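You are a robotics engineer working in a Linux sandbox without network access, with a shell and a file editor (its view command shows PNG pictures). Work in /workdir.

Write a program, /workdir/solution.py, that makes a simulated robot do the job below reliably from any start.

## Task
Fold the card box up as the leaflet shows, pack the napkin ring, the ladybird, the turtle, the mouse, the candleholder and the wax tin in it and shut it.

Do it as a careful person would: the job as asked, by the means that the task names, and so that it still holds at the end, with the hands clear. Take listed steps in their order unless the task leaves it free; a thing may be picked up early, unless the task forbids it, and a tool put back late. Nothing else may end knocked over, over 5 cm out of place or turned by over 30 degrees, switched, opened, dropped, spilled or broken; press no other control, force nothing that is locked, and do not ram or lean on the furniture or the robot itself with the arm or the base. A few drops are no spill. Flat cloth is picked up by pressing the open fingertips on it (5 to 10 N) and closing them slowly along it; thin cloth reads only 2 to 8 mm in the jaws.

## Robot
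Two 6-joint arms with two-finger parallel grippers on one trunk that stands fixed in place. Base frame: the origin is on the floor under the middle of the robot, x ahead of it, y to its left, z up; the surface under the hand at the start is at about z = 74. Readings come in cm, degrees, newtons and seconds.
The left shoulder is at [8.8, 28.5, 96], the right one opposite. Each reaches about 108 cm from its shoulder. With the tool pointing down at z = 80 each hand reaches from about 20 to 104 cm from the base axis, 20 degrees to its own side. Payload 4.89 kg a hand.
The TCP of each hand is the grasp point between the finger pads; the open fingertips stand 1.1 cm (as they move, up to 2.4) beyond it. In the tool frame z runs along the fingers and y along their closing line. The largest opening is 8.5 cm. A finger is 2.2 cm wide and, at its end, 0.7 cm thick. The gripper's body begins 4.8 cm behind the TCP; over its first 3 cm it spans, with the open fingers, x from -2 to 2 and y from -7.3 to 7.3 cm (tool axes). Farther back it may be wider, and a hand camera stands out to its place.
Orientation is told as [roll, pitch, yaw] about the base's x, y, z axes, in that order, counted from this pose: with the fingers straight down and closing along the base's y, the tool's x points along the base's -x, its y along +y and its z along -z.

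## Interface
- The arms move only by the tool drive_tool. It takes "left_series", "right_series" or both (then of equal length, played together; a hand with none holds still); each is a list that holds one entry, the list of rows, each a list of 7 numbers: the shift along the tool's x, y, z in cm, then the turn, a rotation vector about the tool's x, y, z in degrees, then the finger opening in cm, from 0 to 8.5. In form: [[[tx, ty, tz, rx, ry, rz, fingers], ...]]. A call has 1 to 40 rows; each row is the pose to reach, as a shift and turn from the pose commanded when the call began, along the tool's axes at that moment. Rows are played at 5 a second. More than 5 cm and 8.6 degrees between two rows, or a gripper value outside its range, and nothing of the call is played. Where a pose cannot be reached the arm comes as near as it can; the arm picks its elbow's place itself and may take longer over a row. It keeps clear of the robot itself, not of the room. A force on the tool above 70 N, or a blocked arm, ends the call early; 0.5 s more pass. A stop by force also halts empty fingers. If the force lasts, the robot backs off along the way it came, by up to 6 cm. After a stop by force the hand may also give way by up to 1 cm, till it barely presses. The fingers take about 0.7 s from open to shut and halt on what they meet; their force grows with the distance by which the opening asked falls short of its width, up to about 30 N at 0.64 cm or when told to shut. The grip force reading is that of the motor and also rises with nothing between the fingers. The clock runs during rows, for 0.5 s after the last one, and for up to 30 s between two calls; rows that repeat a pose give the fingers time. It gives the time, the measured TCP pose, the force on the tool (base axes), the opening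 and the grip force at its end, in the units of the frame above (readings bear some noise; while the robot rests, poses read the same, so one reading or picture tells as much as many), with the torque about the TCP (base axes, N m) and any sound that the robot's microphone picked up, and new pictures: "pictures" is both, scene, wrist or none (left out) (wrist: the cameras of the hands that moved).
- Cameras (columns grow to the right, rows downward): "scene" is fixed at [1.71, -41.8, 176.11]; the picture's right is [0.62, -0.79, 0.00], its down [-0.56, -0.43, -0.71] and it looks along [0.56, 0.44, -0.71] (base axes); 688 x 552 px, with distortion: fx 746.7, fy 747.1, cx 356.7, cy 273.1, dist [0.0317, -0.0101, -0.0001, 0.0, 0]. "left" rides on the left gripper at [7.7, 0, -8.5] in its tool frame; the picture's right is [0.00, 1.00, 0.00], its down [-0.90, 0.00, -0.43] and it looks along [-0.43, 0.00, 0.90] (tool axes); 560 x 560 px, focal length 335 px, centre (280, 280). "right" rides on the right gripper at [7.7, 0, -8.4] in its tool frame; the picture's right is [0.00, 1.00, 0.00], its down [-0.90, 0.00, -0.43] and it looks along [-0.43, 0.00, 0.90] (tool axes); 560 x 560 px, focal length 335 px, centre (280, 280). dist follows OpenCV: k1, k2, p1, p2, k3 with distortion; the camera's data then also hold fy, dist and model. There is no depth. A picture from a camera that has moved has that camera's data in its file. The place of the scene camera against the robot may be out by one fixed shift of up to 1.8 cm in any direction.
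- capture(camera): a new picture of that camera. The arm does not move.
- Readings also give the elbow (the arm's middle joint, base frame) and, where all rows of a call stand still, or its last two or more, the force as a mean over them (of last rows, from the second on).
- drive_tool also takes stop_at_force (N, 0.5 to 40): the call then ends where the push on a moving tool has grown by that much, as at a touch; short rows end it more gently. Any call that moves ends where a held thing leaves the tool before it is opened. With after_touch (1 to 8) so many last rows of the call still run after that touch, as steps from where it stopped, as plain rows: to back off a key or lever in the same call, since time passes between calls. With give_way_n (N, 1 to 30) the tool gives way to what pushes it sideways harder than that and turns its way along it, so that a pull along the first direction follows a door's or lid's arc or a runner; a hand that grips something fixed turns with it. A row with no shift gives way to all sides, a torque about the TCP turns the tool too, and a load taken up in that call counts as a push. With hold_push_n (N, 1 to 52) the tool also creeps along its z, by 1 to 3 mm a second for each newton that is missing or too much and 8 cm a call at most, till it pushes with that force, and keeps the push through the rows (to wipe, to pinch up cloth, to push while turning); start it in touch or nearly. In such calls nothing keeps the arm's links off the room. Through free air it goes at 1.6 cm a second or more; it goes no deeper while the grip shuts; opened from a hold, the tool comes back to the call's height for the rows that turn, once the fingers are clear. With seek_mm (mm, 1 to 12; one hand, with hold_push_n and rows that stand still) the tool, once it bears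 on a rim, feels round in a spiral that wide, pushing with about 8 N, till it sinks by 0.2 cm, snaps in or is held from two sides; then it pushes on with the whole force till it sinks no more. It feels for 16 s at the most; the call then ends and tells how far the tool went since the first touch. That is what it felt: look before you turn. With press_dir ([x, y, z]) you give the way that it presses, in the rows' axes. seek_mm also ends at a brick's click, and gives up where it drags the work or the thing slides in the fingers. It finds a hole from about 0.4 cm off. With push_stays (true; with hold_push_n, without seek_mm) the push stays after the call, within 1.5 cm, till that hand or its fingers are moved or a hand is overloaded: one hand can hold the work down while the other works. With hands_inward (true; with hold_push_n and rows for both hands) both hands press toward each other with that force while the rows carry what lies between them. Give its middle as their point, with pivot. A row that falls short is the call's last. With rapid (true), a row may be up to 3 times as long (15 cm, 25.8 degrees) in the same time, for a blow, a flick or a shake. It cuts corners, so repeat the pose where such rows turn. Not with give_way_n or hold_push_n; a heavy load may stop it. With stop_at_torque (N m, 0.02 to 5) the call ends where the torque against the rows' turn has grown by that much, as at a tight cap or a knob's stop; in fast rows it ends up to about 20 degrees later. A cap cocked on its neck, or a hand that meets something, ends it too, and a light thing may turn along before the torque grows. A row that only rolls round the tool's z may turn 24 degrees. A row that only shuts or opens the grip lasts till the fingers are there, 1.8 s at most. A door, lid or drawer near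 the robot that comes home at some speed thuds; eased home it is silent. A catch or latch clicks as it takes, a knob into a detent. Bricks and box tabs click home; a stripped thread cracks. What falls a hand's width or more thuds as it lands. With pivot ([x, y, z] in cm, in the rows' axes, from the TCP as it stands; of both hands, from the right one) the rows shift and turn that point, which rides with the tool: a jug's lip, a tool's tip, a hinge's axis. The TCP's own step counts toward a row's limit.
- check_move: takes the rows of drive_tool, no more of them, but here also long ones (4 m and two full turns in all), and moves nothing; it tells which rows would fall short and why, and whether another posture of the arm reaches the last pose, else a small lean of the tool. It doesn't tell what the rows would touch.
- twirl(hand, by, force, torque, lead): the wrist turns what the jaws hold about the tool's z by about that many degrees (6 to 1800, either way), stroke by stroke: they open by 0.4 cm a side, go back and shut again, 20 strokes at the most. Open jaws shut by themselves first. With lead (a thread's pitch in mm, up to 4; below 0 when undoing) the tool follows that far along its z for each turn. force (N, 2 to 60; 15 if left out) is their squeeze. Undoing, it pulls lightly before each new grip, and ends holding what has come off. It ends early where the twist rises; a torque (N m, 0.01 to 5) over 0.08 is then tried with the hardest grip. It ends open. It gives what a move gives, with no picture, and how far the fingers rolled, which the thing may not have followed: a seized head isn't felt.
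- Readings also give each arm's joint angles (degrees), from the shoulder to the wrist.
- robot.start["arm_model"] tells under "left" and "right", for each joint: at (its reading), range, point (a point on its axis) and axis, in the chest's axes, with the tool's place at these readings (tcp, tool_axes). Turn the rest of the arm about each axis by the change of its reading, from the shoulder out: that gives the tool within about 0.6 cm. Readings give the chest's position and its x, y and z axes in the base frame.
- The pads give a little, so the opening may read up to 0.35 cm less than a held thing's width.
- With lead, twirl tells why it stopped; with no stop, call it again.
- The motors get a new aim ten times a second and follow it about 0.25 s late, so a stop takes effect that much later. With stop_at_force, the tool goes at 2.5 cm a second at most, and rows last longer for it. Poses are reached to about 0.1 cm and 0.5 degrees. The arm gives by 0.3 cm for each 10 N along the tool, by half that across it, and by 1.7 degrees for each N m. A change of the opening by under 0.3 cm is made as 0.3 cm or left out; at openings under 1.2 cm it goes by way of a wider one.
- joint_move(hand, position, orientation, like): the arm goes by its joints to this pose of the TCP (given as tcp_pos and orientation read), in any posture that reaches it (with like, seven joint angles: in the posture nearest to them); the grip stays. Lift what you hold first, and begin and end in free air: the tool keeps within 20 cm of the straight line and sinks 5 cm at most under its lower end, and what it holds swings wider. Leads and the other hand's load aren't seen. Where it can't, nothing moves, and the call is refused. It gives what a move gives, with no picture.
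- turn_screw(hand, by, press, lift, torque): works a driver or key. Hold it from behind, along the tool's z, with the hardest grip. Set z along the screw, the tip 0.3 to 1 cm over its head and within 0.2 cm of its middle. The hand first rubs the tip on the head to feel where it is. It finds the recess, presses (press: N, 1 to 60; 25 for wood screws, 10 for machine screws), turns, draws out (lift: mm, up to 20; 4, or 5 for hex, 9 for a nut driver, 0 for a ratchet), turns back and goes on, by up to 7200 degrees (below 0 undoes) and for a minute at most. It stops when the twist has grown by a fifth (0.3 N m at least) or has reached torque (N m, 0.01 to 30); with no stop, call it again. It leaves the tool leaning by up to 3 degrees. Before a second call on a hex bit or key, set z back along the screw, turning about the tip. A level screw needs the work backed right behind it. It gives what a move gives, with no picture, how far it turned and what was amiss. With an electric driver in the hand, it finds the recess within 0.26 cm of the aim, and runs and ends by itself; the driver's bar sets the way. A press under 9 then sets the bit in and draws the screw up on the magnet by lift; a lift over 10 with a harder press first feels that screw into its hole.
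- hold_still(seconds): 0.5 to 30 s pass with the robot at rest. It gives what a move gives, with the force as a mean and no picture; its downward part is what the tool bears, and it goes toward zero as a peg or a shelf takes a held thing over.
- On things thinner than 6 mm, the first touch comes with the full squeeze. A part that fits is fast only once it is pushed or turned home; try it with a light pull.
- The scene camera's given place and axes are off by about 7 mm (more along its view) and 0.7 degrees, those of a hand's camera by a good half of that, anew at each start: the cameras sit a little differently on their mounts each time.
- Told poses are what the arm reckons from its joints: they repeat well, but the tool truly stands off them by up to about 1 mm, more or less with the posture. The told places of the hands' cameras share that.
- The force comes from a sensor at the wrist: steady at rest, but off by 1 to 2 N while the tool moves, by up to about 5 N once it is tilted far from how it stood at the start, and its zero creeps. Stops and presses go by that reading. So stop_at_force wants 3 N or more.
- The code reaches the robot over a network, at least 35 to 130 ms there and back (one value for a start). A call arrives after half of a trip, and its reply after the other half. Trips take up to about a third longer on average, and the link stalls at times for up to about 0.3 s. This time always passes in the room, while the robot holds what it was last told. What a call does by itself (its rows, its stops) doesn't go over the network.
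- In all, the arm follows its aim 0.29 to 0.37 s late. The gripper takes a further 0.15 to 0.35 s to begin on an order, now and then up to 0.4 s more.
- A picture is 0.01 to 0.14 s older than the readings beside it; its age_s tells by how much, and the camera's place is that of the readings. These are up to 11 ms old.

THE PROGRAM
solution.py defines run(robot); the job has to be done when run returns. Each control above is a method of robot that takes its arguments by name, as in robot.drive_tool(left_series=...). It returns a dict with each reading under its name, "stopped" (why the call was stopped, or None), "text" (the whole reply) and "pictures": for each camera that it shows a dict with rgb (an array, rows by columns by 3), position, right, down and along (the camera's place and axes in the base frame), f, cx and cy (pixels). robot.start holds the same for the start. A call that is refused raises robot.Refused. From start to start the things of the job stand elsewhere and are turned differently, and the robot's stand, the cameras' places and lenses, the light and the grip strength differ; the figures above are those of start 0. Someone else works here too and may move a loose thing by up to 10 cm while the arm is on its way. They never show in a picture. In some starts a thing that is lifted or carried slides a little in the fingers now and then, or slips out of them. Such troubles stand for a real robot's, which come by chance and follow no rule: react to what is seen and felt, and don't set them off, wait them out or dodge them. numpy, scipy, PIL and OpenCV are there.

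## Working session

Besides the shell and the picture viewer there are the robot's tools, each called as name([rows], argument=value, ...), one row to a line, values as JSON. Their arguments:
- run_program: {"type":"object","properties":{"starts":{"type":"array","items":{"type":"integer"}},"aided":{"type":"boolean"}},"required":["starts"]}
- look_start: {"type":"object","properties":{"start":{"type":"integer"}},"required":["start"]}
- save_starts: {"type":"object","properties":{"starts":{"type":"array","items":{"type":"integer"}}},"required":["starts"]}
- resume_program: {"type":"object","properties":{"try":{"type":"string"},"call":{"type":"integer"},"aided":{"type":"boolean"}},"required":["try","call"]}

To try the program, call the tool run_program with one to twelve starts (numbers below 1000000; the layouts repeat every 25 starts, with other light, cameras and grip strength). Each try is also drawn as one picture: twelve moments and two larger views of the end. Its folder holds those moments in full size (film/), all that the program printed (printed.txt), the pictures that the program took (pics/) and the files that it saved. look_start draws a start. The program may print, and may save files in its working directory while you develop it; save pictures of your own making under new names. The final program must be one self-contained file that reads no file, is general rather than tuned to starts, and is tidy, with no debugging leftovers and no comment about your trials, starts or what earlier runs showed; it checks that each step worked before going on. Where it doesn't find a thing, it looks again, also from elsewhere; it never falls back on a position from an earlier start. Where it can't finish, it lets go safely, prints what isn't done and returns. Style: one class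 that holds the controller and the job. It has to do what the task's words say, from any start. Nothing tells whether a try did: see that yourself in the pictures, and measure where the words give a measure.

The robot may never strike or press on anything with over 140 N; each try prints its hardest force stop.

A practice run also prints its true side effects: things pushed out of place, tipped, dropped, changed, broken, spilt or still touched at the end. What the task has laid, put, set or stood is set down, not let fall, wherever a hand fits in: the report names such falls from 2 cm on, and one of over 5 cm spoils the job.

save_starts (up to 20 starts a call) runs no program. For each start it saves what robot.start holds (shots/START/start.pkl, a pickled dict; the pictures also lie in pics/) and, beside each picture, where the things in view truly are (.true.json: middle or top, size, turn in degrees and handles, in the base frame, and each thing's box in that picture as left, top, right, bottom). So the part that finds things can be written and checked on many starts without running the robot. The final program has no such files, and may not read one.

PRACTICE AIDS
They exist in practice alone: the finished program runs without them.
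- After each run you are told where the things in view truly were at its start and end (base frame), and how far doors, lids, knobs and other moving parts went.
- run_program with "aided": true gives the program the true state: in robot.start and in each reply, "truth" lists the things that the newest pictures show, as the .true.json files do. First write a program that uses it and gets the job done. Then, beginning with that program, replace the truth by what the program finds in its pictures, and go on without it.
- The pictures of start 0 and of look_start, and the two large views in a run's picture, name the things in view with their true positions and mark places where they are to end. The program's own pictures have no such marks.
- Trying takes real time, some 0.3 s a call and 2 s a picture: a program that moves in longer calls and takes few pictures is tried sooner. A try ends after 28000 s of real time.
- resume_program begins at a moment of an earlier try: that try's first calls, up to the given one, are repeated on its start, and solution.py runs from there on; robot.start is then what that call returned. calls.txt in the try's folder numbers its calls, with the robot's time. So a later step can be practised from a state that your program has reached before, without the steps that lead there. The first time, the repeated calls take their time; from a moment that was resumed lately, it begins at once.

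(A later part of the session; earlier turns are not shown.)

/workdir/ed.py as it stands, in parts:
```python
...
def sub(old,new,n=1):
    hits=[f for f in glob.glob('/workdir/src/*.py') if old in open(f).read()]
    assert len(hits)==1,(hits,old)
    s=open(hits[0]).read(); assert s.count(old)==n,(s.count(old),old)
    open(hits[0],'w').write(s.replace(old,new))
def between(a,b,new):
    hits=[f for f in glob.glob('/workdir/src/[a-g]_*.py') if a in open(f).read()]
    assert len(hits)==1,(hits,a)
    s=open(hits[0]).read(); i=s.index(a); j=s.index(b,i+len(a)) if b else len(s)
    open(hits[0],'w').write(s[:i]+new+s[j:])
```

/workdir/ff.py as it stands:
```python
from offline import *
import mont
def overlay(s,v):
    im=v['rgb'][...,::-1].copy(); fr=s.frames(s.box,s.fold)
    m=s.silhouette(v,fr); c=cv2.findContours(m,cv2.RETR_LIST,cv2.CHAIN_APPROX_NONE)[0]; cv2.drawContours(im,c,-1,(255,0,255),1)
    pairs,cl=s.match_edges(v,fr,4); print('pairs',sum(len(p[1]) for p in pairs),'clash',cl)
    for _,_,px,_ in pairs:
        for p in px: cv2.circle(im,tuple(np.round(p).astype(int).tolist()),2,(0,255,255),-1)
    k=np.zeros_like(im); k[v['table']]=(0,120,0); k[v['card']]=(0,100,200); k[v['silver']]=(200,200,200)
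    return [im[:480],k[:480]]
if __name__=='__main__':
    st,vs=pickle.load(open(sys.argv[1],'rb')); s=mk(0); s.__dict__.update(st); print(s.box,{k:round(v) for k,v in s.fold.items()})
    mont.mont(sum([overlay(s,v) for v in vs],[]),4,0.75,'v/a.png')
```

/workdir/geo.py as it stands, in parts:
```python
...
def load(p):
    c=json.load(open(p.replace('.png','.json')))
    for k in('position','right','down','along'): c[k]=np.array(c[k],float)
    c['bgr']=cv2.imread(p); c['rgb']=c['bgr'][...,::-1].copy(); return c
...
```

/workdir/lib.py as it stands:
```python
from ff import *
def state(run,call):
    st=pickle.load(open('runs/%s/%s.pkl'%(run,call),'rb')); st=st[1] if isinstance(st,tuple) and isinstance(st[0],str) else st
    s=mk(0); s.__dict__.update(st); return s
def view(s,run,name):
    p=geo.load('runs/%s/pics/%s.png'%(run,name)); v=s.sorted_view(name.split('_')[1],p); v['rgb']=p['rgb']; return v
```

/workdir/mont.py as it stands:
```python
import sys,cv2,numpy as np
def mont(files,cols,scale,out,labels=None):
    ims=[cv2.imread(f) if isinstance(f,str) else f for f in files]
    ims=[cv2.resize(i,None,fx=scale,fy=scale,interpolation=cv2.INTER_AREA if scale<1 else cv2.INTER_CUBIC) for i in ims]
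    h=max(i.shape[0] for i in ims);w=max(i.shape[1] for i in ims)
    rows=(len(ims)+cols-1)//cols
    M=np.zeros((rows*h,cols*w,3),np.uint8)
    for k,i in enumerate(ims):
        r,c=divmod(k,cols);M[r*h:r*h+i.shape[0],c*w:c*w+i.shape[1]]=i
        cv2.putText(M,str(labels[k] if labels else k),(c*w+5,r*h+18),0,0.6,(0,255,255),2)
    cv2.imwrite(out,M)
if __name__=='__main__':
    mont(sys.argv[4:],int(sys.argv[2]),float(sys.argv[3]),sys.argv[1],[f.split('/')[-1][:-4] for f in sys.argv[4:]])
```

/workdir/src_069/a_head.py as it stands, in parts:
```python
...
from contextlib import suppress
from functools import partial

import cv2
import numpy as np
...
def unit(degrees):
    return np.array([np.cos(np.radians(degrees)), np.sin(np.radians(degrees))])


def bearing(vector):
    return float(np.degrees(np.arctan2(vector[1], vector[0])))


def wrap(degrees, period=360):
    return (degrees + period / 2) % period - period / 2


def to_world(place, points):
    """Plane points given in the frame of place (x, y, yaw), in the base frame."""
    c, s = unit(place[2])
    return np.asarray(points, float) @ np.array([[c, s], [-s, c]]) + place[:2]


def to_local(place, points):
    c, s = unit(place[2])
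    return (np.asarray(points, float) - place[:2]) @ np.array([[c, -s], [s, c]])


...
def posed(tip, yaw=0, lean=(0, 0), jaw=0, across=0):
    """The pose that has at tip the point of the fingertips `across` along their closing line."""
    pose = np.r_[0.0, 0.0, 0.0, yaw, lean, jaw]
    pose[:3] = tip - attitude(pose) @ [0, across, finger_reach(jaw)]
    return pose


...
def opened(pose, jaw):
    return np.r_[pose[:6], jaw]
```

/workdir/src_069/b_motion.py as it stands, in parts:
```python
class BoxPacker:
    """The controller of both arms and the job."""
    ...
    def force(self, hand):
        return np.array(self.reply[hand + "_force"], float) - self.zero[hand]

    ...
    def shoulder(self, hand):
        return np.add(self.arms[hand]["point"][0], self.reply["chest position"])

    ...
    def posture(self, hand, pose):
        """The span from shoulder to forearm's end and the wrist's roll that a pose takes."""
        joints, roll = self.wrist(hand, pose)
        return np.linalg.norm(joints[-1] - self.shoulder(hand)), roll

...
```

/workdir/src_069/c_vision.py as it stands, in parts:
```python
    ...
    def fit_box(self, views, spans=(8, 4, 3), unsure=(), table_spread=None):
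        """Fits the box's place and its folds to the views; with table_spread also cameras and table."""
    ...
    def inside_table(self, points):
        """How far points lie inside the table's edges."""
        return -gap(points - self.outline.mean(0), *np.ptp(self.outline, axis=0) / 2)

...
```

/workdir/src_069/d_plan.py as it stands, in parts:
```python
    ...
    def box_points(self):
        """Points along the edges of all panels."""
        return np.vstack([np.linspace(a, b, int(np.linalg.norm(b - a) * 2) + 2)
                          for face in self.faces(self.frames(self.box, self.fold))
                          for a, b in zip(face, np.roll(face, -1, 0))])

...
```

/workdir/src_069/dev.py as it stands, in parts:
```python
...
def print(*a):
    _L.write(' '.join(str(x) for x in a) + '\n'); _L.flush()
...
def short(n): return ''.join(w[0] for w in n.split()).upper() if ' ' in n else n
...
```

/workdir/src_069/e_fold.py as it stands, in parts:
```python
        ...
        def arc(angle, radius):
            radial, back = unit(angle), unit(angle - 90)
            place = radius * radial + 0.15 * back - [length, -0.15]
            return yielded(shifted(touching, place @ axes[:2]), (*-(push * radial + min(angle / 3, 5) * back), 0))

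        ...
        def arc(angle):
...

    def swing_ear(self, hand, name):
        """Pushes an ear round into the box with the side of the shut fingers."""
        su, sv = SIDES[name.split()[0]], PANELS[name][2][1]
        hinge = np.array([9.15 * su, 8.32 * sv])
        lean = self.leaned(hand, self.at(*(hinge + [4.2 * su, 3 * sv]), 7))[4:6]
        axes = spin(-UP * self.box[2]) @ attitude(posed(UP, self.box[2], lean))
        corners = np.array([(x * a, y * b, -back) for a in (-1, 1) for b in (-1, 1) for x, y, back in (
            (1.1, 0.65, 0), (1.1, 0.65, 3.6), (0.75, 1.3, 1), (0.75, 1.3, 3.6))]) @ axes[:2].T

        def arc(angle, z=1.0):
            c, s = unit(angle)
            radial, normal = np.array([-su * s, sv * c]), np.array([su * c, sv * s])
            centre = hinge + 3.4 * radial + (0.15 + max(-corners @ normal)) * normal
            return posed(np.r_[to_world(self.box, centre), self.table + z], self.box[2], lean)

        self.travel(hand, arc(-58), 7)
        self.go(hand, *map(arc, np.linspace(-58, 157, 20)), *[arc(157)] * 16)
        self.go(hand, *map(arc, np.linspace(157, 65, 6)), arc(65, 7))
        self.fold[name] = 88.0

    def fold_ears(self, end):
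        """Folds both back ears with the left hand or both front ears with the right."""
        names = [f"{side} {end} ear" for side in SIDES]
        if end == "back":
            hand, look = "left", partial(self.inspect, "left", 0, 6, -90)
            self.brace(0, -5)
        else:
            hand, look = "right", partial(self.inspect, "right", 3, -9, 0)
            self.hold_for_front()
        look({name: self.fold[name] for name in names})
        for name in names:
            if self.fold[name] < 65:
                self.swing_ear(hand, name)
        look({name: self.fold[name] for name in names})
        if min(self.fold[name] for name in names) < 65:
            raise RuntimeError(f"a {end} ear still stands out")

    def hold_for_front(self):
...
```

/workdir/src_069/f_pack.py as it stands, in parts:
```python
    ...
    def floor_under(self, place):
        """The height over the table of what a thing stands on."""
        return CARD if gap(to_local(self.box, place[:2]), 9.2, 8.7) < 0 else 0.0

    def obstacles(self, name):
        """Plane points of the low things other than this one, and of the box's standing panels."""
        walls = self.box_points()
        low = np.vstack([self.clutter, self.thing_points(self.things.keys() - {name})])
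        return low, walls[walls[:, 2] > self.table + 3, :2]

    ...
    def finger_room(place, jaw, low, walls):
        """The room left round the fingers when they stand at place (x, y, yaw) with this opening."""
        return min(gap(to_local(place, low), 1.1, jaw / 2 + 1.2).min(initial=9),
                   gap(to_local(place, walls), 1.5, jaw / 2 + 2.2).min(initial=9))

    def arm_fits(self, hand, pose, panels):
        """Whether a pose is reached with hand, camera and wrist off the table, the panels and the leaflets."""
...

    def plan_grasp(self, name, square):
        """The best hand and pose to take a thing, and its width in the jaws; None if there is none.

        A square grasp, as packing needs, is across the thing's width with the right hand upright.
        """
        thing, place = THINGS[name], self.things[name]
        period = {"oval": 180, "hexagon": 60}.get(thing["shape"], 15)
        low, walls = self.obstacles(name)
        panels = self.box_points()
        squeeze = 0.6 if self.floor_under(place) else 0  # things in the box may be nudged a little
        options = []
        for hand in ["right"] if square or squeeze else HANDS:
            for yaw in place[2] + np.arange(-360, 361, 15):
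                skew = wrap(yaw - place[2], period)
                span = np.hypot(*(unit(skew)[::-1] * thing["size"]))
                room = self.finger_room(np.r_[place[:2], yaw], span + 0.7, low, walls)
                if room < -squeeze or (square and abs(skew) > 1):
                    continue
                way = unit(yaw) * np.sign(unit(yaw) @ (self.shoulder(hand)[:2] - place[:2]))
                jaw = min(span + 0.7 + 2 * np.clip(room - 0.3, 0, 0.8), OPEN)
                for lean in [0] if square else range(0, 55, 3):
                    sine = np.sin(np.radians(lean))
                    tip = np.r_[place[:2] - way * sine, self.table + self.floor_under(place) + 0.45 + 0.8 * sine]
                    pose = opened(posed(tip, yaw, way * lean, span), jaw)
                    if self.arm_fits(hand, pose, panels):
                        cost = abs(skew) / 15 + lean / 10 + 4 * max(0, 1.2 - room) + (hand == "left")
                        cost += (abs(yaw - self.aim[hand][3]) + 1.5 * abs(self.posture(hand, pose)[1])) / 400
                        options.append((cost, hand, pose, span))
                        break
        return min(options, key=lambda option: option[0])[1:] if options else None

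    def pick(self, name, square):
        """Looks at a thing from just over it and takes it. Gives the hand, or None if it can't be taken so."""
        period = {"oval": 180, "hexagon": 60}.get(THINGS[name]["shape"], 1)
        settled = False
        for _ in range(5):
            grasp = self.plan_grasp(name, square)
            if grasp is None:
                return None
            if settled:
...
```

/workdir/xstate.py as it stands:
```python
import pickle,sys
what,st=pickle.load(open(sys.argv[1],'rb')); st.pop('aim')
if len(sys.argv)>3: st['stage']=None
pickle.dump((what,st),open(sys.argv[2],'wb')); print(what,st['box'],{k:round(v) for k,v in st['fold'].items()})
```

```bash
cd /workdir && python3 xstate.py runs/070_start86017/state298.pkl runs/069_start86017/state326.pkl && cat > exp_fine2.py <<'E'

_drive = BoxPacker.drive
def _fine(s, hands, rows, **o):
    if len(rows) > 7 and not o and hands == ['left'] and rows[0, 0, 6] == 0 and s.aim['left'][6] == 0:
        for i in range(0, len(rows), 2):
            r = _drive(s, hands, rows[i:i + 2], **o)
            t = s.robot.capture(camera='scene')
            T = {short(x['name'][9:]): round(x['now']) for x in s.robot.truth if 'now' in x}
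            b = s.robot.T['card box']['centre']; p = np.r_[to_local(s.box, s.aim['left'][:2])[1] - 8.65, s.aim['left'][2] - s.table]; a = bearing(p); F = s.force('left')[1:]
            print('   ang %.0f rad %.1f tan %.1f' % (a, F @ unit(a), F @ unit(a + 90)), 'R', s.force('right'), b[1], {k: T.get(k) for k in ('BW', 'lid', 'LF', 'LBE', 'RBE') if k in T})
            if r: return r
        return None
    return _drive(s, hands, rows, **o)
BoxPacker.drive = _fine
E
TRIES=1 EXP=exp_fine2.py ./mk dev 1 "pack the nap" 069_start86017 326
python3 - <<'E'
from lib import *
np.set_printoptions(precision=2,suppress=True)
s=state('070_start86017','state124'); s.box=np.array([75.1,17.2,0.])
for n,ex in (('153_left',None),('160_left',None),('171_left',90),('193_left',90)):
    v=view(s,'069_start86017',n)
    if ex: s.fold['near back ear']=s.fold['far back ear']=90.
    s.fit_box([v],unsure=['near back ear','far back ear']); print(n,s.box,{k:round(a) for k,a in s.fold.items() if abs(a)>3})
E
```

```text
raise the back wall [7.40102190e+01 9.75448526e+00 2.88369076e-03] {'floor': 0, 'front': 89, 'rim': 81, 'inner': 97, 'back': 0, 'lid': 0, 'flap': 59, 'near side': 91, 'near front ear': 83, 'near back ear': 90, 'near wing': 93, 'far side': 91, 'far front ear': 83, 'far back ear': 90, 'far wing': 92}
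1505 solution.py
153_left [74.88 17.32  1.73] {'near side': 92, 'near front ear': -30, 'near back ear': -41, 'far side': 90, 'far front ear': -31, 'far back ear': -31}
160_left [74.89 17.32  1.71] {'near side': 92, 'near front ear': -30, 'near back ear': -41, 'far side': 90, 'far front ear': -31, 'far back ear': -31}
171_left [75.28 17.03 -0.55] {'near side': 88, 'near front ear': -30, 'near back ear': 92, 'far side': 87, 'far front ear': -31, 'far back ear': 92}
193_left [75.27 17.02 -0.56] {'near side': 87, 'near front ear': -30, 'near back ear': 92, 'far side': 86, 'far front ear': -31, 'far back ear': 92}
```

resume_program(try="069_start86017", call=326, aided=true)

```text
start 86017: the program ran to its end; ended at 684 s after 9 calls; force stops 0; side effects: none; picture: runs/075_start86017/film.png
truly, at the start (base frame, cm): card box middle [78.7, 22.1, 74.1], turned 28.0 degrees; napkin ring middle [99.8, -23.6, 75.0], turned 30.0 degrees; card box inside top [78.7, 22.3, 74.3], turned 28.0 degrees; ladybird middle [82.9, -13.4, 74.9], turned 2.0 degrees; turtle middle [89.9, -1.2, 74.9], turned -100.0 degrees; mouse middle [70.2, -10.1, 75.0], turned 176.0 degrees; candleholder middle [96.9, -5.8, 75.0], turned 157.0 degrees; wax tin middle [81.0, -6.9, 74.9], turned -130.0 degrees; card box left lid wing middle [59.2, 36.7, 74.1], turned to 0.0 degrees (shut 90.0, open 0.0); card box left back ear middle [63.4, 26.6, 74.1], turned to 0.0 degrees (shut 90.0, open 0.0); card box lid middle [68.7, 41.3, 74.1], turned to -0.0 degrees (shut 90.0, open 0.0); card box back wall middle [73.6, 32.0, 74.1], turned to -0.0 degrees (shut 90.0, open 0.0); card box left side middle [68.5, 16.8, 74.1], turned to 0.0 degrees (shut 90.0, open 0.0); card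 box lid flap middle [64.1, 50.3, 74.1], turned to 0.0 degrees (shut 90.0, open 0.0); card box right lid wing middle [77.9, 46.5, 74.1], turned to 0.0 degrees (shut 90.0, open 0.0); card box right back ear middle [83.9, 37.3, 74.1], turned to 0.0 degrees (shut 90.0, open 0.0)
truly, at the end (base frame, cm): card box middle [73.9, 9.9, 74.2], turned 0.0 degrees; napkin ring middle [99.8, -23.6, 75.0], turned 30.0 degrees; card box inside top [73.9, 10.0, 74.3], turned 0.0 degrees; ladybird middle [82.9, -13.4, 74.9], turned 2.0 degrees; turtle middle [89.9, -1.2, 74.9], turned -100.0 degrees; mouse middle [70.2, -10.1, 75.0], turned 176.0 degrees; candleholder middle [96.9, -5.8, 75.0], turned 157.0 degrees; wax tin middle [77.5, -5.6, 74.9], turned -128.0 degrees; card box lid flap middle [74.1, 40.6, 75.8], turned to 58.9 degrees (shut 90.0, open 0.0); tray middle [79.0, -29.5, 75.2], turned -90.0 degrees; card box left lid wing middle [65.4, 31.8, 76.0], turned to 92.7 degrees (shut 90.0, open 0.0); card box lid middle [74.0, 31.5, 74.1], turned to 0.0 degrees (shut 90.0, open 0.0); card box right lid wing middle [82.7, 31.7, 76.0], turned to 90.1 degrees (shut 90.0, open 0.0); card box left front ear middle [67.6, 1.5, 76.5], turned to 89.6 degrees (shut 90.0, open 0.0); card box wall top middle [73.9, 1.5, 79.0], turned to 80.5 degrees (shut 90.0, open 0.0); card box left back ear middle [67.5, 18.0, 76.5], turned to 93.6 degrees (shut 90.0, open 0.0)
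truly, parts that move: card box left lid wing turns from 90 (shut) to 0 (open) degrees: 0 at the start, 0 to 159.8 on the way, 92.7 at the end; card box left back ear turns from 90 (shut) to 0 (open) degrees: 0 at the start, 0 to 93.9 on the way, 93.6 at the end; card box lid turns from 90 (shut) to 0 (open) degrees: -0 at the start, -0.2 to 0.2 on the way, 0 at the end; card box back wall turns from 90 (shut) to 0 (open) degrees: -0 at the start, -0.2 to 0.4 on the way, -0.1 at the end; card box left side turns from 90 (shut) to 0 (open) degrees: 0 at the start, 0 to 90.2 on the way, 90.1 at the end; card box lid flap turns from 90 (shut) to 0 (open) degrees: 0 at the start, 0 to 103.9 on the way, 58.9 at the end; card box right lid wing turns from 90 (shut) to 0 (open) degrees: 0 at the start, 0 to 155.6 on the way, 90.1 at the end; card box right back ear turns from 90 (shut) to 0 (open) degrees: 0 at the start, 0 to 81.2 on the way, 81 at the end
```

```bash
cd /workdir && ./L 200 && TRIES=1 EXP=exp_fine2.py ./mk dev 1 "pack the nap" 070_start86017 298
```

```text
/workdir/runs/075_start86017
#326 t664 raise the back wall
      #327 t668 the right hand fell short r[-0.11 -7.63  9.91] F[-0.1  0.3 -0.7] g0.00  FW=90 IW=99 LBE=94 LFE=90 LS=90 RFE=90 RS=90 WT=80
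Trying to raise the back wall: the right hand fell short.
Not done: raise the back wall; pack the napkin ring; pack the ladybird; pack the turtle; pack the mouse; pack the candleholder; pack the wax tin; check the contents; shut the lid.
#335 t684 real 8 err [ 0.11 -0.15  0.  ] | LLW=93 LF=59 RLW=90
1505 solution.py
```

resume_program(try="070_start86017", call=298, aided=true)

```text
start 86017: the program ran to its end; ended at 682 s after 49 calls; force stops 0; side effects: none; picture: runs/076_start86017/film.png
truly, at the start (base frame, cm): card box middle [78.7, 22.1, 74.1], turned 28.0 degrees; napkin ring middle [99.8, -23.6, 75.0], turned 30.0 degrees; card box inside top [78.7, 22.3, 74.3], turned 28.0 degrees; ladybird middle [82.9, -13.4, 74.9], turned 2.0 degrees; turtle middle [89.9, -1.2, 74.9], turned -100.0 degrees; mouse middle [70.2, -10.1, 75.0], turned 176.0 degrees; candleholder middle [96.9, -5.8, 75.0], turned 157.0 degrees; wax tin middle [81.0, -6.9, 74.9], turned -130.0 degrees; card box left lid wing middle [59.2, 36.7, 74.1], turned to 0.0 degrees (shut 90.0, open 0.0); card box left back ear middle [63.4, 26.6, 74.1], turned to 0.0 degrees (shut 90.0, open 0.0); card box lid middle [68.7, 41.3, 74.1], turned to -0.0 degrees (shut 90.0, open 0.0); card box back wall middle [73.6, 32.0, 74.1], turned to -0.0 degrees (shut 90.0, open 0.0); card box left side middle [68.5, 16.8, 74.1], turned to 0.0 degrees (shut 90.0, open 0.0); card box lid flap middle [64.1, 50.3, 74.1], turned to 0.0 degrees (shut 90.0, open 0.0); card box right lid wing middle [77.9, 46.5, 74.1], turned to 0.0 degrees (shut 90.0, open 0.0); card box right back ear middle [83.9, 37.3, 74.1], turned to 0.0 degrees (shut 90.0, open 0.0)
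truly, at the end (base frame, cm): card box middle [73.9, 9.8, 74.1], turned 0.0 degrees; napkin ring middle [99.8, -23.6, 75.0], turned 30.0 degrees; card box inside top [73.9, 10.0, 74.3], turned 0.0 degrees; ladybird middle [82.9, -13.4, 74.9], turned 2.0 degrees; turtle middle [89.9, -1.2, 74.9], turned -100.0 degrees; mouse middle [70.2, -10.1, 75.0], turned 176.0 degrees; candleholder middle [96.9, -5.8, 75.0], turned 157.0 degrees; wax tin middle [90.3, -9.2, 74.9], turned -133.0 degrees; card box lid flap middle [73.9, 37.9, 84.9], turned to 57.7 degrees (shut 90.0, open 0.0); tray middle [79.0, -29.5, 75.2], turned -90.0 degrees; card box left lid wing middle [65.3, 29.8, 81.3], turned to 93.0 degrees (shut 90.0, open 0.0); card box lid middle [73.9, 30.3, 79.5], turned to 2.9 degrees (shut 90.0, open 0.0); card box right lid wing middle [82.6, 29.8, 81.3], turned to 90.6 degrees (shut 90.0, open 0.0); card box wall top middle [73.9, 1.5, 79.0], turned to 81.9 degrees (shut 90.0, open 0.0); card box left back ear middle [67.5, 18.1, 76.5], turned to 90.0 degrees (shut 90.0, open 0.0); card box back wall middle [73.9, 20.7, 75.1], turned to 22.5 degrees (shut 90.0, open 0.0)
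truly, parts that move: card box left lid wing turns from 90 (shut) to 0 (open) degrees: 0 at the start, 0 to 160.4 on the way, 93 at the end; card box left back ear turns from 90 (shut) to 0 (open) degrees: 0 at the start, -72.3 to 158.6 on the way, 90 at the end; card box lid turns from 90 (shut) to 0 (open) degrees: -0 at the start, -0.2 to 15.7 on the way, 2.9 at the end; card box back wall turns from 90 (shut) to 0 (open) degrees: -0 at the start, -0.2 to 22.5 on the way, 22.5 at the end; card box left side turns from 90 (shut) to 0 (open) degrees: 0 at the start, 0 to 158.9 on the way, 90.1 at the end; card box lid flap turns from 90 (shut) to 0 (open) degrees: 0 at the start, 0 to 104.4 on the way, 57.7 at the end; card box right lid wing turns from 90 (shut) to 0 (open) degrees: 0 at the start, 0 to 156.6 on the way, 90.6 at the end; card box right back ear turns from 90 (shut) to 0 (open) degrees: 0 at the start, -62.3 to 153.5 on the way, 86.9 at the end
```

```bash
cd /workdir && ./L 200
```

```text
/workdir/runs/076_start86017
#298 t619 raise the back wall
   #304 t630 fit [73.98  9.75  0.06] back=-0  err [ 0.08 -0.15  0.06] | FW=90 IW=97 LBE=90 LFE=90 LS=90 RFE=90 RS=90 WT=82
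   ang 14 rad 1.7 tan -0.3 R [ 0.   0.  12.2] 9.9 {'lid': 2, 'LF': 58}
   ang 22 rad 1.7 tan -1.4 R [ 0.   0.  11.9] 9.9 {'lid': 6, 'LF': 58}
   ang 30 rad 1.7 tan -1.4 R [-0.2 -0.7 12.1] 9.8 {'lid': 10, 'LF': 58}
   ang 39 rad 1.5 tan -2.2 R [ 0.2 -0.9 11.8] 9.8 {'lid': 15, 'LF': 57}
   ang 47 rad 0.4 tan -1.5 R [ 0.2 -0.8 11.7] 9.8 {'lid': 15, 'LF': 56}
   ang 55 rad 0.2 tan -1.2 R [ 0.1 -1.1 12.2] 9.8 {'lid': 16, 'LF': 56}
   ang 63 rad -0.9 tan -1.7 R [-0.2 -1.  12.6] 9.8 {'lid': 16, 'LF': 56}
   ang 71 rad -0.7 tan -1.1 R [-0.2 -1.2 12.4] 9.8 {'lid': 16, 'LF': 56}
   ang 80 rad -1.1 tan -0.7 R [ 0.3  0.3 12.1] 9.8 {'lid': 16, 'LF': 55}
   ang 74 rad -1.0 tan 0.1 R [ 0.2 -0.4 12.4] 9.9 {'lid': 12, 'LF': 56}
   ang 62 rad -1.9 tan -0.5 R [ 1.1 -1.6 12.2] 9.8 {'lid': 9, 'LF': 57}
   ang 50 rad -0.3 tan -0.5 R [-0.6 -1.5 12.2] 9.8 {'lid': 7, 'LF': 57}
   ang 38 rad 0.5 tan 0.2 R [-0.7 -1.6 12.6] 9.8 {'lid': 4, 'LF': 58}
   #339 t666 fit [74.01  9.74  0.13] back=24  err [ 0.11 -0.06  0.13] | 
The box is packed and shut.
#347 t682 real 77 err [ 0.11 -0.06  0.13] | LLW=93 lid=3 LF=58 RLW=91
```

```bash
cd /workdir && cat > xstate.py <<'E'
import pickle,sys
what,st=pickle.load(open(sys.argv[1],'rb')); st.pop('aim')
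if len(sys.argv)>3: st['fail']=True
pickle.dump((what,st),open(sys.argv[2],'wb')); print(what,st['box'])
E
python3 xstate.py runs/070_start86017/state298.pkl runs/069_start86017/state326.pkl f; TRIES=2 EXP=exp_fine2.py ./mk dev 1 "pack the nap" 069_start86017 326
```

```text
raise the back wall [7.40102190e+01 9.75448526e+00 2.88369076e-03]
1505 solution.py
```

resume_program(try="069_start86017", call=326, aided=true)

```text
start 86017: the program ran to its end; ended at 749 s after 63 calls; force stops 0; side effects: none; picture: runs/077_start86017/film.png
truly, at the start (base frame, cm): card box middle [78.7, 22.1, 74.1], turned 28.0 degrees; napkin ring middle [99.8, -23.6, 75.0], turned 30.0 degrees; card box inside top [78.7, 22.3, 74.3], turned 28.0 degrees; ladybird middle [82.9, -13.4, 74.9], turned 2.0 degrees; turtle middle [89.9, -1.2, 74.9], turned -100.0 degrees; mouse middle [70.2, -10.1, 75.0], turned 176.0 degrees; candleholder middle [96.9, -5.8, 75.0], turned 157.0 degrees; wax tin middle [81.0, -6.9, 74.9], turned -130.0 degrees; card box left lid wing middle [59.2, 36.7, 74.1], turned to 0.0 degrees (shut 90.0, open 0.0); card box left back ear middle [63.4, 26.6, 74.1], turned to 0.0 degrees (shut 90.0, open 0.0); card box lid middle [68.7, 41.3, 74.1], turned to -0.0 degrees (shut 90.0, open 0.0); card box back wall middle [73.6, 32.0, 74.1], turned to -0.0 degrees (shut 90.0, open 0.0); card box left side middle [68.5, 16.8, 74.1], turned to 0.0 degrees (shut 90.0, open 0.0); card box lid flap middle [64.1, 50.3, 74.1], turned to 0.0 degrees (shut 90.0, open 0.0); card box right lid wing middle [77.9, 46.5, 74.1], turned to 0.0 degrees (shut 90.0, open 0.0); card box right back ear middle [83.9, 37.3, 74.1], turned to 0.0 degrees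 (shut 90.0, open 0.0)
truly, at the end (base frame, cm): card box middle [73.9, 9.9, 74.1], turned 0.0 degrees; napkin ring middle [99.8, -23.6, 75.0], turned 30.0 degrees; card box inside top [73.9, 10.1, 74.3], turned 0.0 degrees; ladybird middle [82.9, -13.4, 74.9], turned 2.0 degrees; turtle middle [89.9, -1.2, 74.9], turned -100.0 degrees; mouse middle [70.2, -10.1, 75.0], turned 176.0 degrees; candleholder middle [96.9, -5.8, 75.0], turned 157.0 degrees; wax tin middle [77.5, -5.6, 74.9], turned -128.0 degrees; card box lid flap middle [74.1, 37.8, 85.3], turned to 55.3 degrees (shut 90.0, open 0.0); tray middle [79.0, -29.5, 75.2], turned -90.0 degrees; card box left lid wing middle [65.5, 29.8, 81.3], turned to 92.6 degrees (shut 90.0, open 0.0); card box lid middle [74.1, 30.3, 79.5], turned to 8.2 degrees (shut 90.0, open 0.0); card box right lid wing middle [82.8, 29.7, 81.3], turned to 90.1 degrees (shut 90.0, open 0.0); card box left front ear middle [67.6, 1.6, 76.6], turned to 89.6 degrees (shut 90.0, open 0.0); card box left back ear middle [67.5, 18.1, 76.5], turned to 93.6 degrees (shut 90.0, open 0.0); card box wall top middle [73.8, 1.5, 79.0], turned to 80.7 degrees (shut 90.0, open 0.0)
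truly, parts that move: card box left lid wing turns from 90 (shut) to 0 (open) degrees: 0 at the start, 0 to 92.7 on the way, 92.6 at the end; card box left back ear turns from 90 (shut) to 0 (open) degrees: 0 at the start, 0 to 93.6 on the way, 93.6 at the end; card box lid turns from 90 (shut) to 0 (open) degrees: -0 at the start, -0 to 23.2 on the way, 8.2 at the end; card box back wall turns from 90 (shut) to 0 (open) degrees: -0 at the start, -0.1 to -0 on the way, -0 at the end; card box left side turns from 90 (shut) to 0 (open) degrees: 0 at the start, 0 to 90.1 on the way, 90 at the end; card box lid flap turns from 90 (shut) to 0 (open) degrees: 0 at the start, 0 to 59 on the way, 55.3 at the end; card box right lid wing turns from 90 (shut) to 0 (open) degrees: 0 at the start, 0 to 90.1 on the way, 90.1 at the end; card box right back ear turns from 90 (shut) to 0 (open) degrees: 0 at the start, 0 to 81.3 on the way, 81.3 at the end
```

```bash
cd /workdir && ./L 200
```

```text
/workdir/runs/077_start86017
      #332 t673 the right hand fell short r[ 0.01 20.31 10.04] F[-0.4 -0.3 -0.6] g0.00  LBE=94 LLW=93 LS=90 LF=59 RBE=81 RLW=90 RS=90
#332 t673 raise the back wall
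   #340 t681 fit [73.96  9.76 -0.44]   err [ 0.06 -0.14 -0.44] | WT=80
   #340 t681 survey [73.96  9.76 -0.44] edge 63.5 c(97,-6) l(83,-14) n(100,-24) t(90,-1) w(78,-6) m(70,-10)
   #346 t696 fit [73.98  9.74 -0.39] back=-0  err [ 0.08 -0.16 -0.39] | FW=90 IW=98 LFE=90
   ang 14 rad 2.0 tan -0.7 R [ 0.1 -1.3 12.2] 9.9 {'lid': 2, 'LF': 58}
   ang 22 rad 0.6 tan -1.0 R [ 0.4 -1.3 12.2] 9.9 {'lid': 6, 'LF': 57}
   ang 30 rad 2.1 tan -1.8 R [ 0.5 -1.4 12.5] 9.9 {'lid': 11, 'LF': 56}
   ang 38 rad 1.4 tan -1.8 R [ 0.1 -1.9 11.9] 9.9 {'lid': 15, 'LF': 55}
   ang 47 rad 0.7 tan -1.8 R [ 0.6 -1.5 12.2] 9.9 {'lid': 18, 'LF': 55}
   ang 55 rad -0.4 tan -1.6 R [ 0.5 -1.4 11.9] 9.9 {'lid': 20, 'LF': 54}
   ang 63 rad -0.3 tan -1.7 R [ 0.4 -1.4 12. ] 9.9 {'lid': 23, 'LF': 53}
   ang 71 rad -0.4 tan -1.6 R [ 0.6 -1.7 12.1] 9.9 {'lid': 23, 'LF': 53}
   ang 80 rad -1.2 tan -0.9 R [ 1.2 -1.4 11.8] 9.9 {'lid': 23, 'LF': 52}
   ang 74 rad -1.7 tan -0.5 R [ 0.5 -2.1 11.9] 9.9 {'lid': 19, 'LF': 53}
   ang 62 rad -1.4 tan -0.1 R [ 0.6 -1.8 12. ] 9.9 {'lid': 16, 'LF': 54}
   ang 50 rad -1.6 tan -0.3 R [ 0.3 -1.6 11.9] 9.9 {'lid': 12, 'LF': 54}
   ang 38 rad -0.7 tan 0.1 R [ 0.5 -1.7 12. ] 9.9 {'lid': 10, 'LF': 55}
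   #381 t732 fit [74.    9.88 -0.41] back=25  err [ 0.1  -0.02 -0.41] | RFE=90 RS=89
The box is packed and shut.
#389 t749 real 87 err [ 0.1  -0.02 -0.41] | lid=8 LF=55
```

```bash
cd /workdir && cat t5.py; ls runs/069_start31012/pics | grep png | tail -52 | head -22 | tr '\n' ' '; grep -E "any \[|Trying|pack the|survey" runs/070_start31012/log.txt | cut -c1-200; ls runs/070_start31012/*.pkl | tr '\n' ' '
```

```text
from lib import *
import glob,re,time
for run in sorted(glob.glob('runs/05[056]_*')):
    run=run[5:]
    sts=sorted(glob.glob('runs/%s/state*.pkl'%run),key=lambda f:int(re.findall(r'state(\d+)',f)[0]))
    st=[f for f in sts if pickle.load(open(f,'rb'))[0]=='pack the napkin ring']
    if not st: continue
    s=state(run,st[0].split('/')[-1][:-4]); out=[]; t0=time.time()
    for n in THINGS:
        if n in s.things:
            if not s.plan_grasp(n,True):
                x=s.plan_grasp(n,False); out.append('%s(%.0f,%.0f) %s'%(n[0],*s.things[n][:2],x and '%s yaw%.0f lean%.0f skew%.0f'%(x[0][0],x[1][3],np.hypot(*x[1][4:6]),wrap(x[1][3]-s.things[n][2],180) if THINGS[n]['shape']=='oval' else 0)))
            del s.things[n]
    if out: print(run,s.box[:2].round(),'; '.join(out),'%.0fs'%(time.time()-t0))
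236_right.png 238_left.png 239_right.png 246_left.png 263_left.png 269_left.png 288_left.png 294_left.png 312_left.png 318_left.png 330_left.png 334_right.png 346_right.png 350_right.png 363_right.png 367_right.png 382_left.png 383_right.png 385_left.png 386_right.png 390_left.png 391_right.png    #35 t57 survey [80.46  9.13 -0.81] edge 68.0 c(74,-24) l(83,-25) n(84,-16) t(103,-1) w(110,-24) m(92,-23)
   #56 t94 survey [78.22 14.35  0.11] edge 68.0 c(74,-24) l(83,-25) n(84,-16) t(103,-1) w(110,-24) m(92,-23)
   #188 t398 survey [78.26 14.51 -0.51] edge 68.0 c(74,-24) l(83,-25) n(84,-16) t(103,-1) w(110,-24) m(92,-23)
   #203 t427 survey [78.48  4.93  0.02] edge 68.0 c(74,-24) l(83,-25) n(84,-16) t(103,-1) w(110,-24) m(92,-23)
#288 t626 pack the napkin ring
#303 t662 pack the ladybird
#319 t706 pack the turtle
   #326 t724 picked turtle right any [ 102.28   -0.97   76.29 -141.    -37.3   -30.21    0.  ] w 5.51
#345 t778 pack the mouse
#360 t817 pack the candleholder
#375 t855 pack the wax tin
   #382 t875 picked wax tin right any [ 109.65  -23.93   76.38 -165.    -49.26  -13.2     0.  ] w 4.33
runs/070_start31012/state0.pkl runs/070_start31012/state102.pkl runs/070_start31012/state117.pkl runs/070_start31012/state133.pkl runs/070_start31012/state179.pkl runs/070_start31012/state225.pkl runs/070_start31012/state249.pkl runs/070_start31012/state27.pkl runs/070_start31012/state271.pkl runs/070_start31012/state288.pkl runs/070_start31012/state303.pkl runs/070_start31012/state319.pkl runs/070_start31012/state345.pkl runs/070_start31012/state360.pkl runs/070_start31012/state375.pkl runs/070_start31012/state402.pkl runs/070_start31012/state405.pkl runs/070_start31012/state79.pkl runs/070_start31012/survey188.pkl runs/070_start31012/survey203.pkl runs/070_start31012/survey35.pkl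 runs/070_start31012/survey56.pkl 
```

```bash
cd /workdir && P=runs/069_start31012/pics; python3 mont.py v/m.png 3 0.85 $P/367_right.png $P/383_right.png $P/386_right.png; cat > t6.py <<'E'
from lib import *
import mont
s=state('070_start31012','state319')
for n in ('napkin ring','ladybird'): assert n in s.packed
s.things={'turtle':s.things['turtle']}; s.packed=[]
xs=np.arange(92,118,1.5); ys=np.arange(-34,26,3.)
print('      '+' '.join('%3.0f'%y for y in ys))
for x in xs:
    row=[]
    for y in ys:
        if cdist(s.clutter,[[x,y]]).min()<3 or s.inside_table(np.array([x,y]))<2: row.append('  #'); continue
        n=0
        for yaw in (0,45,90,135):
            s.things['turtle']=np.array([x,y,yaw],float); n+=s.plan_grasp('turtle',False) is not None
        row.append('%3d'%n)
    print('%5.1f'%x,' '.join(row),flush=True)
E
time timeout 550 python3 t6.py
```

```text
      -34 -31 -28 -25 -22 -19 -16 -13 -10  -7  -4  -1   2   5   8  11  14  17  20  23
 92.0   4   4   4   4   4   4   4   4   4   4   4   4   4   4   4   4   4   4   4   4
 93.5   4   4   4   4   4   4   4   4   4   4   4   4   4   4   4   4   4   4   4   4
 95.0   4   4   4   4   4   4   4   4   4   4   4   4   4   4   4   4   4   4   4   4
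 96.5   4   4   4   4   4   4   4   4   4   4   4   4   4   4   4   4   4   4   4   4
 98.0   4   4   4   4   4   4   4   4   4   4   4   4   4   4   4   4   4   4   4   4
 99.5   4   4   4   4   4   4   4   4   4   4   4   4   4   4   4   4   4   4   4   4
101.0   4   4   4   4   4   4   4   4   4   4   4   4   4   4   4   4   4   4   4   4
102.5   4   4   4   4   4   4   4   4   4   4   4   4   2   4   3   4   4   4   4   4
104.0   4   4   4   4   4   4   4   4   4   4   4   2   0   0   0   0   0   4   4   4
105.5   4   4   4   4   4   4   4   4   4   4   0   0   0   0   0   0   0   0   4   4
107.0   4   4   4   4   4   4   4   4   2   0   0   0   0   0   0   0   0   0   0   0
108.5   4   4   4   4   4   4   2   0   0   0   0   0   0   0   0   0   0   0   0   0
110.0   4   4   4   4   3   0   0   0   0   0   0   0   0   0   0   0   0   0   0   0
111.5   2   2   0   0   0   0   0   0   0   0   0   0   0   0   0   0   0   0   0   0
113.0   0   0   0   0   0   0   0   0   0   0   0   0   0   0   0   0   0   0   0   0
114.5   0   0   0   0   0   0   0   0   0   0   0   #   #   #   #   #   #   #   #   #
116.0   0   0   0   0   0   0   0   #   #   #   #   #   #   #   #   #   #   #   #   #
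117.5   0   0   0   0   0   0   0   #   #   #   #   #   #   #   #   #   #   #   #   #
real	5m30.839s
user	5m29.846s
sys	0m0.080s
```

View /workdir/v/m.png

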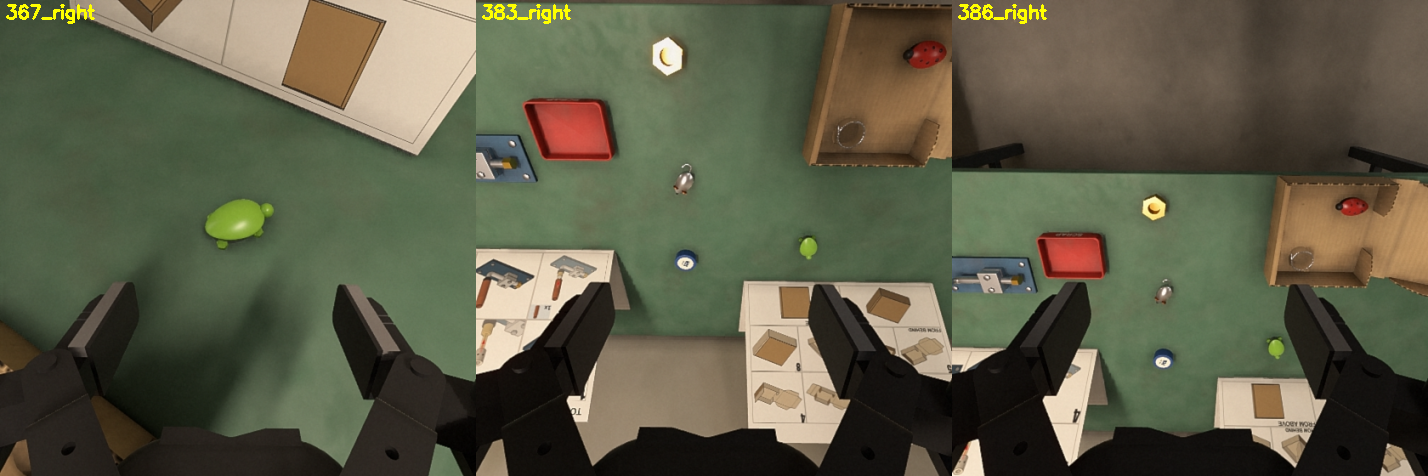

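```bash
cd /workdir && cat > t7.py <<'E'
from lib import *
import glob,re
rows=[]
for run in sorted(glob.glob('runs/0[5-7]*_*')):
    try: L=open(run+'/log.txt').read()
    except: continue
    sts={pickle.load(open(f,'rb'))[0]:f for f in glob.glob(run+'/state*.pkl')}
    k=['fold the back ears in','fold the front ears in','roll the front wall over']
    if not all(x in sts for x in k): continue
    b=[pickle.load(open(sts[x],'rb'))[1]['box'] for x in k]
    d1=to_local(b[0],to_world(b[1],(9.15,8.32)))-(9.15,8.32); d2=to_local(b[1],to_world(b[2],(9.15,-8.32)))-(9.15,-8.32)
    rows.append((run[5:],*d1,*d2))
R=np.array([r[1:] for r in rows]); print(len(R)); np.set_printoptions(precision=2,suppress=True)
for q in (0,10,50,90,100): print(q,np.percentile(R,q,axis=0))
for r in rows:
    if max(abs(r[1]),abs(r[3]))>0.3: print(r[0],np.array(r[1:]))
E
python3 t7.py; grep -h "back ear turns" -r runs/*/printed.txt | head -2; grep -h "left any\|left sq" runs/0[5-7]*/log.txt | cut -c1-140 | head
```

```text
41
0 [-0.28 -0.48 -0.14 -0.05]
10 [-0.1  -0.32 -0.05 -0.01]
50 [ 0.03 -0.19  0.02  0.07]
90 [ 0.26 -0.07  0.08  0.16]
100 [ 0.49 -0.02  0.15  0.28]
050_start42 [ 0.41 -0.45  0.03  0.09]
056_start76 [ 0.36 -0.32  0.15  0.07]
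060_start90 [ 0.49 -0.48 -0.02  0.15]
   #344 t744 picked turtle left any [101.97  -0.2   76.58 153.   -40.1   20.43   0.  ] w 3.35
   #349 t763 picked turtle left any [101.92   0.06  76.41 138.   -37.9   34.13   0.  ] w 3.28
```

```bash
cd /workdir && cat ed.py && python3 - <<'E'
from ed import *
sub('''    def swing_ear(self, hand, name):
        """Pushes an ear round into the box with the side of the shut fingers."""''','''    def swing_ear(self, hand, name, top):
        """Pushes an ear round into the box, to the angle top, with the side of the shut fingers."""''')
sub('''        self.go(hand, *map(arc, np.linspace(-58, 157, 20)), *[arc(157)] * 16)
        self.go(hand, *map(arc, np.linspace(157, 65, 6)), arc(65, 7))''','''        self.go(hand, *map(arc, np.linspace(-58, top, 20)), *[arc(top)] * 16)
        self.go(hand, *map(arc, np.linspace(top, 65, 6)), arc(65, 7))''')
sub('''        """Folds both back ears with the left hand or both front ears with the right."""''',
'''        """Folds both back ears with the left hand or both front ears with the right.

        If the box slides during a swing, the ear is left short and would jam its wall; it is swung again.
        """''')
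sub('''            hand, look = "left", partial(self.inspect, "left", 0, 6, -90)''','''            hand, top, look = "left", 160, partial(self.inspect, "left", 0, 6, -90)''')
sub('''            hand, look = "right", partial(self.inspect, "right", 3, -9, 0)''','''            hand, top, look = "right", 157, partial(self.inspect, "right", 3, -9, 0)''')
sub('''            if self.fold[name] < 65:
                self.swing_ear(hand, name)
        look({name: self.fold[name] for name in names})
        if min(self.fold[name] for name in names) < 65:
            raise RuntimeError(f"a {end} ear still stands out")
''','''            for _ in range(3):
                before = to_world(self.box, PANELS[name][3][0])
                self.swing_ear(hand, name, top)
                look({name: self.fold[name]})
                slide = to_local(self.box, before) - PANELS[name][3][0]
                if self.fold[name] > 65 and abs(slide[0]) < 0.25:
                    break
            else:
                raise RuntimeError(f"the {name} still stands out")
''')
E
grep -n "self.fold\[name\] for name in names" src/e_fold.py; cat offline.py
```

```text
import glob
def sub(old,new,n=1):
    hits=[f for f in glob.glob('/workdir/src/*.py') if old in open(f).read()]
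    assert len(hits)==1,(hits,old)
    s=open(hits[0]).read(); assert s.count(old)==n,(s.count(old),old)
    open(hits[0],'w').write(s.replace(old,new))
def between(a,b,new):
    hits=[f for f in glob.glob('/workdir/src/[a-g]_*.py') if a in open(f).read()]
    assert len(hits)==1,(hits,a)
    s=open(hits[0]).read(); i=s.index(a); j=s.index(b,i+len(a)) if b else len(s)
    open(hits[0],'w').write(s[:i]+new+s[j:])
128:        look({name: self.fold[name] for name in names})
166:        self.guess_folds([view], names, [[self.fold[name] for name in names], (90, 82, 97), (0, 14, 2)] + [
import glob,geo,col,pickle,time,sys
exec(''.join(open(f).read() for f in sorted(glob.glob('/workdir/src/[a-g]_*.py'))))
np.set_printoptions(suppress=True,precision=2,linewidth=220)
class R: pass
def mk(k):
    r=R(); r.start=pickle.load(open('shots/%d/start.pkl'%(k%25),'rb')); return BoxPacker(r)
def draw(s,route=None,goal=None,stage='tray'):
    im=np.full((510,840,3),60,np.uint8); P=lambda p:np.round((np.asarray(p)[...,::-1]*[-1,-1]+[75,125])*6).astype(np.int32)
    cv2.rectangle(im,*[tuple(p.tolist()) for p in P(np.array([s.outline.min(0),s.outline.max(0)]))],(60,110,60),-1)
    for p in s.clutter: cv2.circle(im,tuple(P(p).tolist()),3,(200,200,200),-1)
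    for p in s.tall: cv2.circle(im,tuple(P(p).tolist()),2,(255,100,0),-1)
    for p in s.thing_points(s.things): cv2.circle(im,tuple(P(p).tolist()),2,(0,255,255),-1)
    for b,c in ([(x,(120,120,160)) for x in route[::4]] if route is not None else [])+[(s.box,(0,160,255))]+([(goal,(255,255,255))] if goal is not None else []):
        for f in s.faces(s.frames(b,s.fold))[::2]: cv2.polylines(im,[P(f[:,:2])],True,c,1)
    return im
if __name__=='__main__':
    ims=[]
    for k in (0,1,2,4,5,6,9,11,12,16,20,22):
        s=mk(k); t0=time.time()
        fs=[f for f in sorted(glob.glob('runs/038_start%d/pics/*.png'%k)) if 'scene' not in f]
        vs=[None,None]+[s.sorted_view("left" if "left" in f else "right",geo.load(f)) for f in fs[2:]]; hv=vs[2:6]
        s.search_box(hv); s.fit_box(hv,(14,8,4,3),table_spread=2.0); s.fit_box(vs[2:],table_spread=2.0); z=s.table; s.table=74; s.fit_box(vs[2:],table_spread=0.01)
        T=col.truth(k); b=T['card box']; s.find_things(hv); s.map_table(hv)
        print(k,s.box-[*b['centre'][:2],b['yaw']],'z%.2f'%z,'edge',s.outline[:,0].min(),[round(float(np.linalg.norm(s.things[n][:2]-T[n]['centre'][:2])),1) if n in s.things and n in T else n for n in THINGS],end=' ')
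        g=s.choose_station('tray'); r=s.plan_route('tray',g)
        print(round(s.leeway('tray',g),1),g,len(r),s.in_way(STAGES['tray']['body'],r)|s.in_way(STAGES['tray']['clear'],[g]),s.choose_station('lid'),'%.0fs'%(time.time()-t0))
        for n in s.things:
            if not s.plan_grasp(n,True):
                x=s.plan_grasp(n,False); print('    ',n,s.things[n],x and (x[0],x[1][3:],round(float(x[2]),1)))
        ims.append(draw(s,r,g))
    import mont; mont.mont(ims,3,0.75,'v/a.png')
```

```bash
cd /workdir && python3 - <<'E'
from ed import *
sub('from functools import partial\n','from functools import partial\nfrom itertools import product\n')
between('    def plan_grasp(self, name, square):','    def pick(self','''    def plan_grasp(self, name, square):
        """The best hand and pose to take a thing, and its width in the jaws; None if there is none.

        A square grasp, as packing needs, is across the thing's width with the right hand upright.
        For a far thing the hand leans, and at its limit the fingertips stay short of the thing's middle.
        """
        thing, place = THINGS[name], self.things[name]
        period = {"oval": 180, "hexagon": 60}.get(thing["shape"], 15)
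        low, walls = self.obstacles(name)
        panels = self.box_points()
        squeeze = 0.6 if self.floor_under(place) else 0  # things in the box may be nudged a little
        stretches = sorted((lean / 30 + (lean / 36) ** 3 + 0.6 * (short + 0.4) ** 2, lean, short)
                           for lean, short in product(range(0, 55, 3), (-0.4, 0.3, 1.0, 1.8)))
        options = []
        for hand in ["right"] if square or squeeze else HANDS:
            for yaw in place[2] + np.arange(-360, 361, 15):
                skew = wrap(yaw - place[2], period)
                span = np.hypot(*(unit(skew)[::-1] * thing["size"]))
                room = self.finger_room(np.r_[place[:2], yaw], span + 0.7, low, walls)
                if room < -squeeze or (square and abs(skew) > 1):
                    continue
                way = unit(yaw) * np.sign(unit(yaw) @ (self.shoulder(hand)[:2] - place[:2]))
                jaw = min(span + 0.7 + 2 * np.clip(room - 0.3, 0, 0.8), OPEN)
                for strain, lean, short in stretches[:1] if square else stretches:
                    sine = np.sin(np.radians(lean))
                    tip = np.r_[place[:2] + way * short * sine, self.table + self.floor_under(place) + 0.45]
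                    pose = opened(posed(tip + 0.8 * sine * UP, yaw, way * lean, span), jaw)
                    if self.arm_fits(hand, pose, panels):
                        cost = strain + abs(skew) / 15 + 4 * max(0, 1.2 - room) + (hand == "left")
                        cost += (abs(yaw - self.aim[hand][3]) + 1.5 * abs(self.posture(hand, pose)[1])) / 400
                        options.append((cost, hand, pose, span))
                        break
        return min(options, key=lambda option: option[0])[1:] if options else None

''')
E
git diff --stat 2>/dev/null; grep -n "tip = np.r_\[place" src_069/f_pack.py
```

```text
51:                    tip = np.r_[place[:2] - way * sine, self.table + self.floor_under(place) + 0.45 + 0.8 * sine]
```

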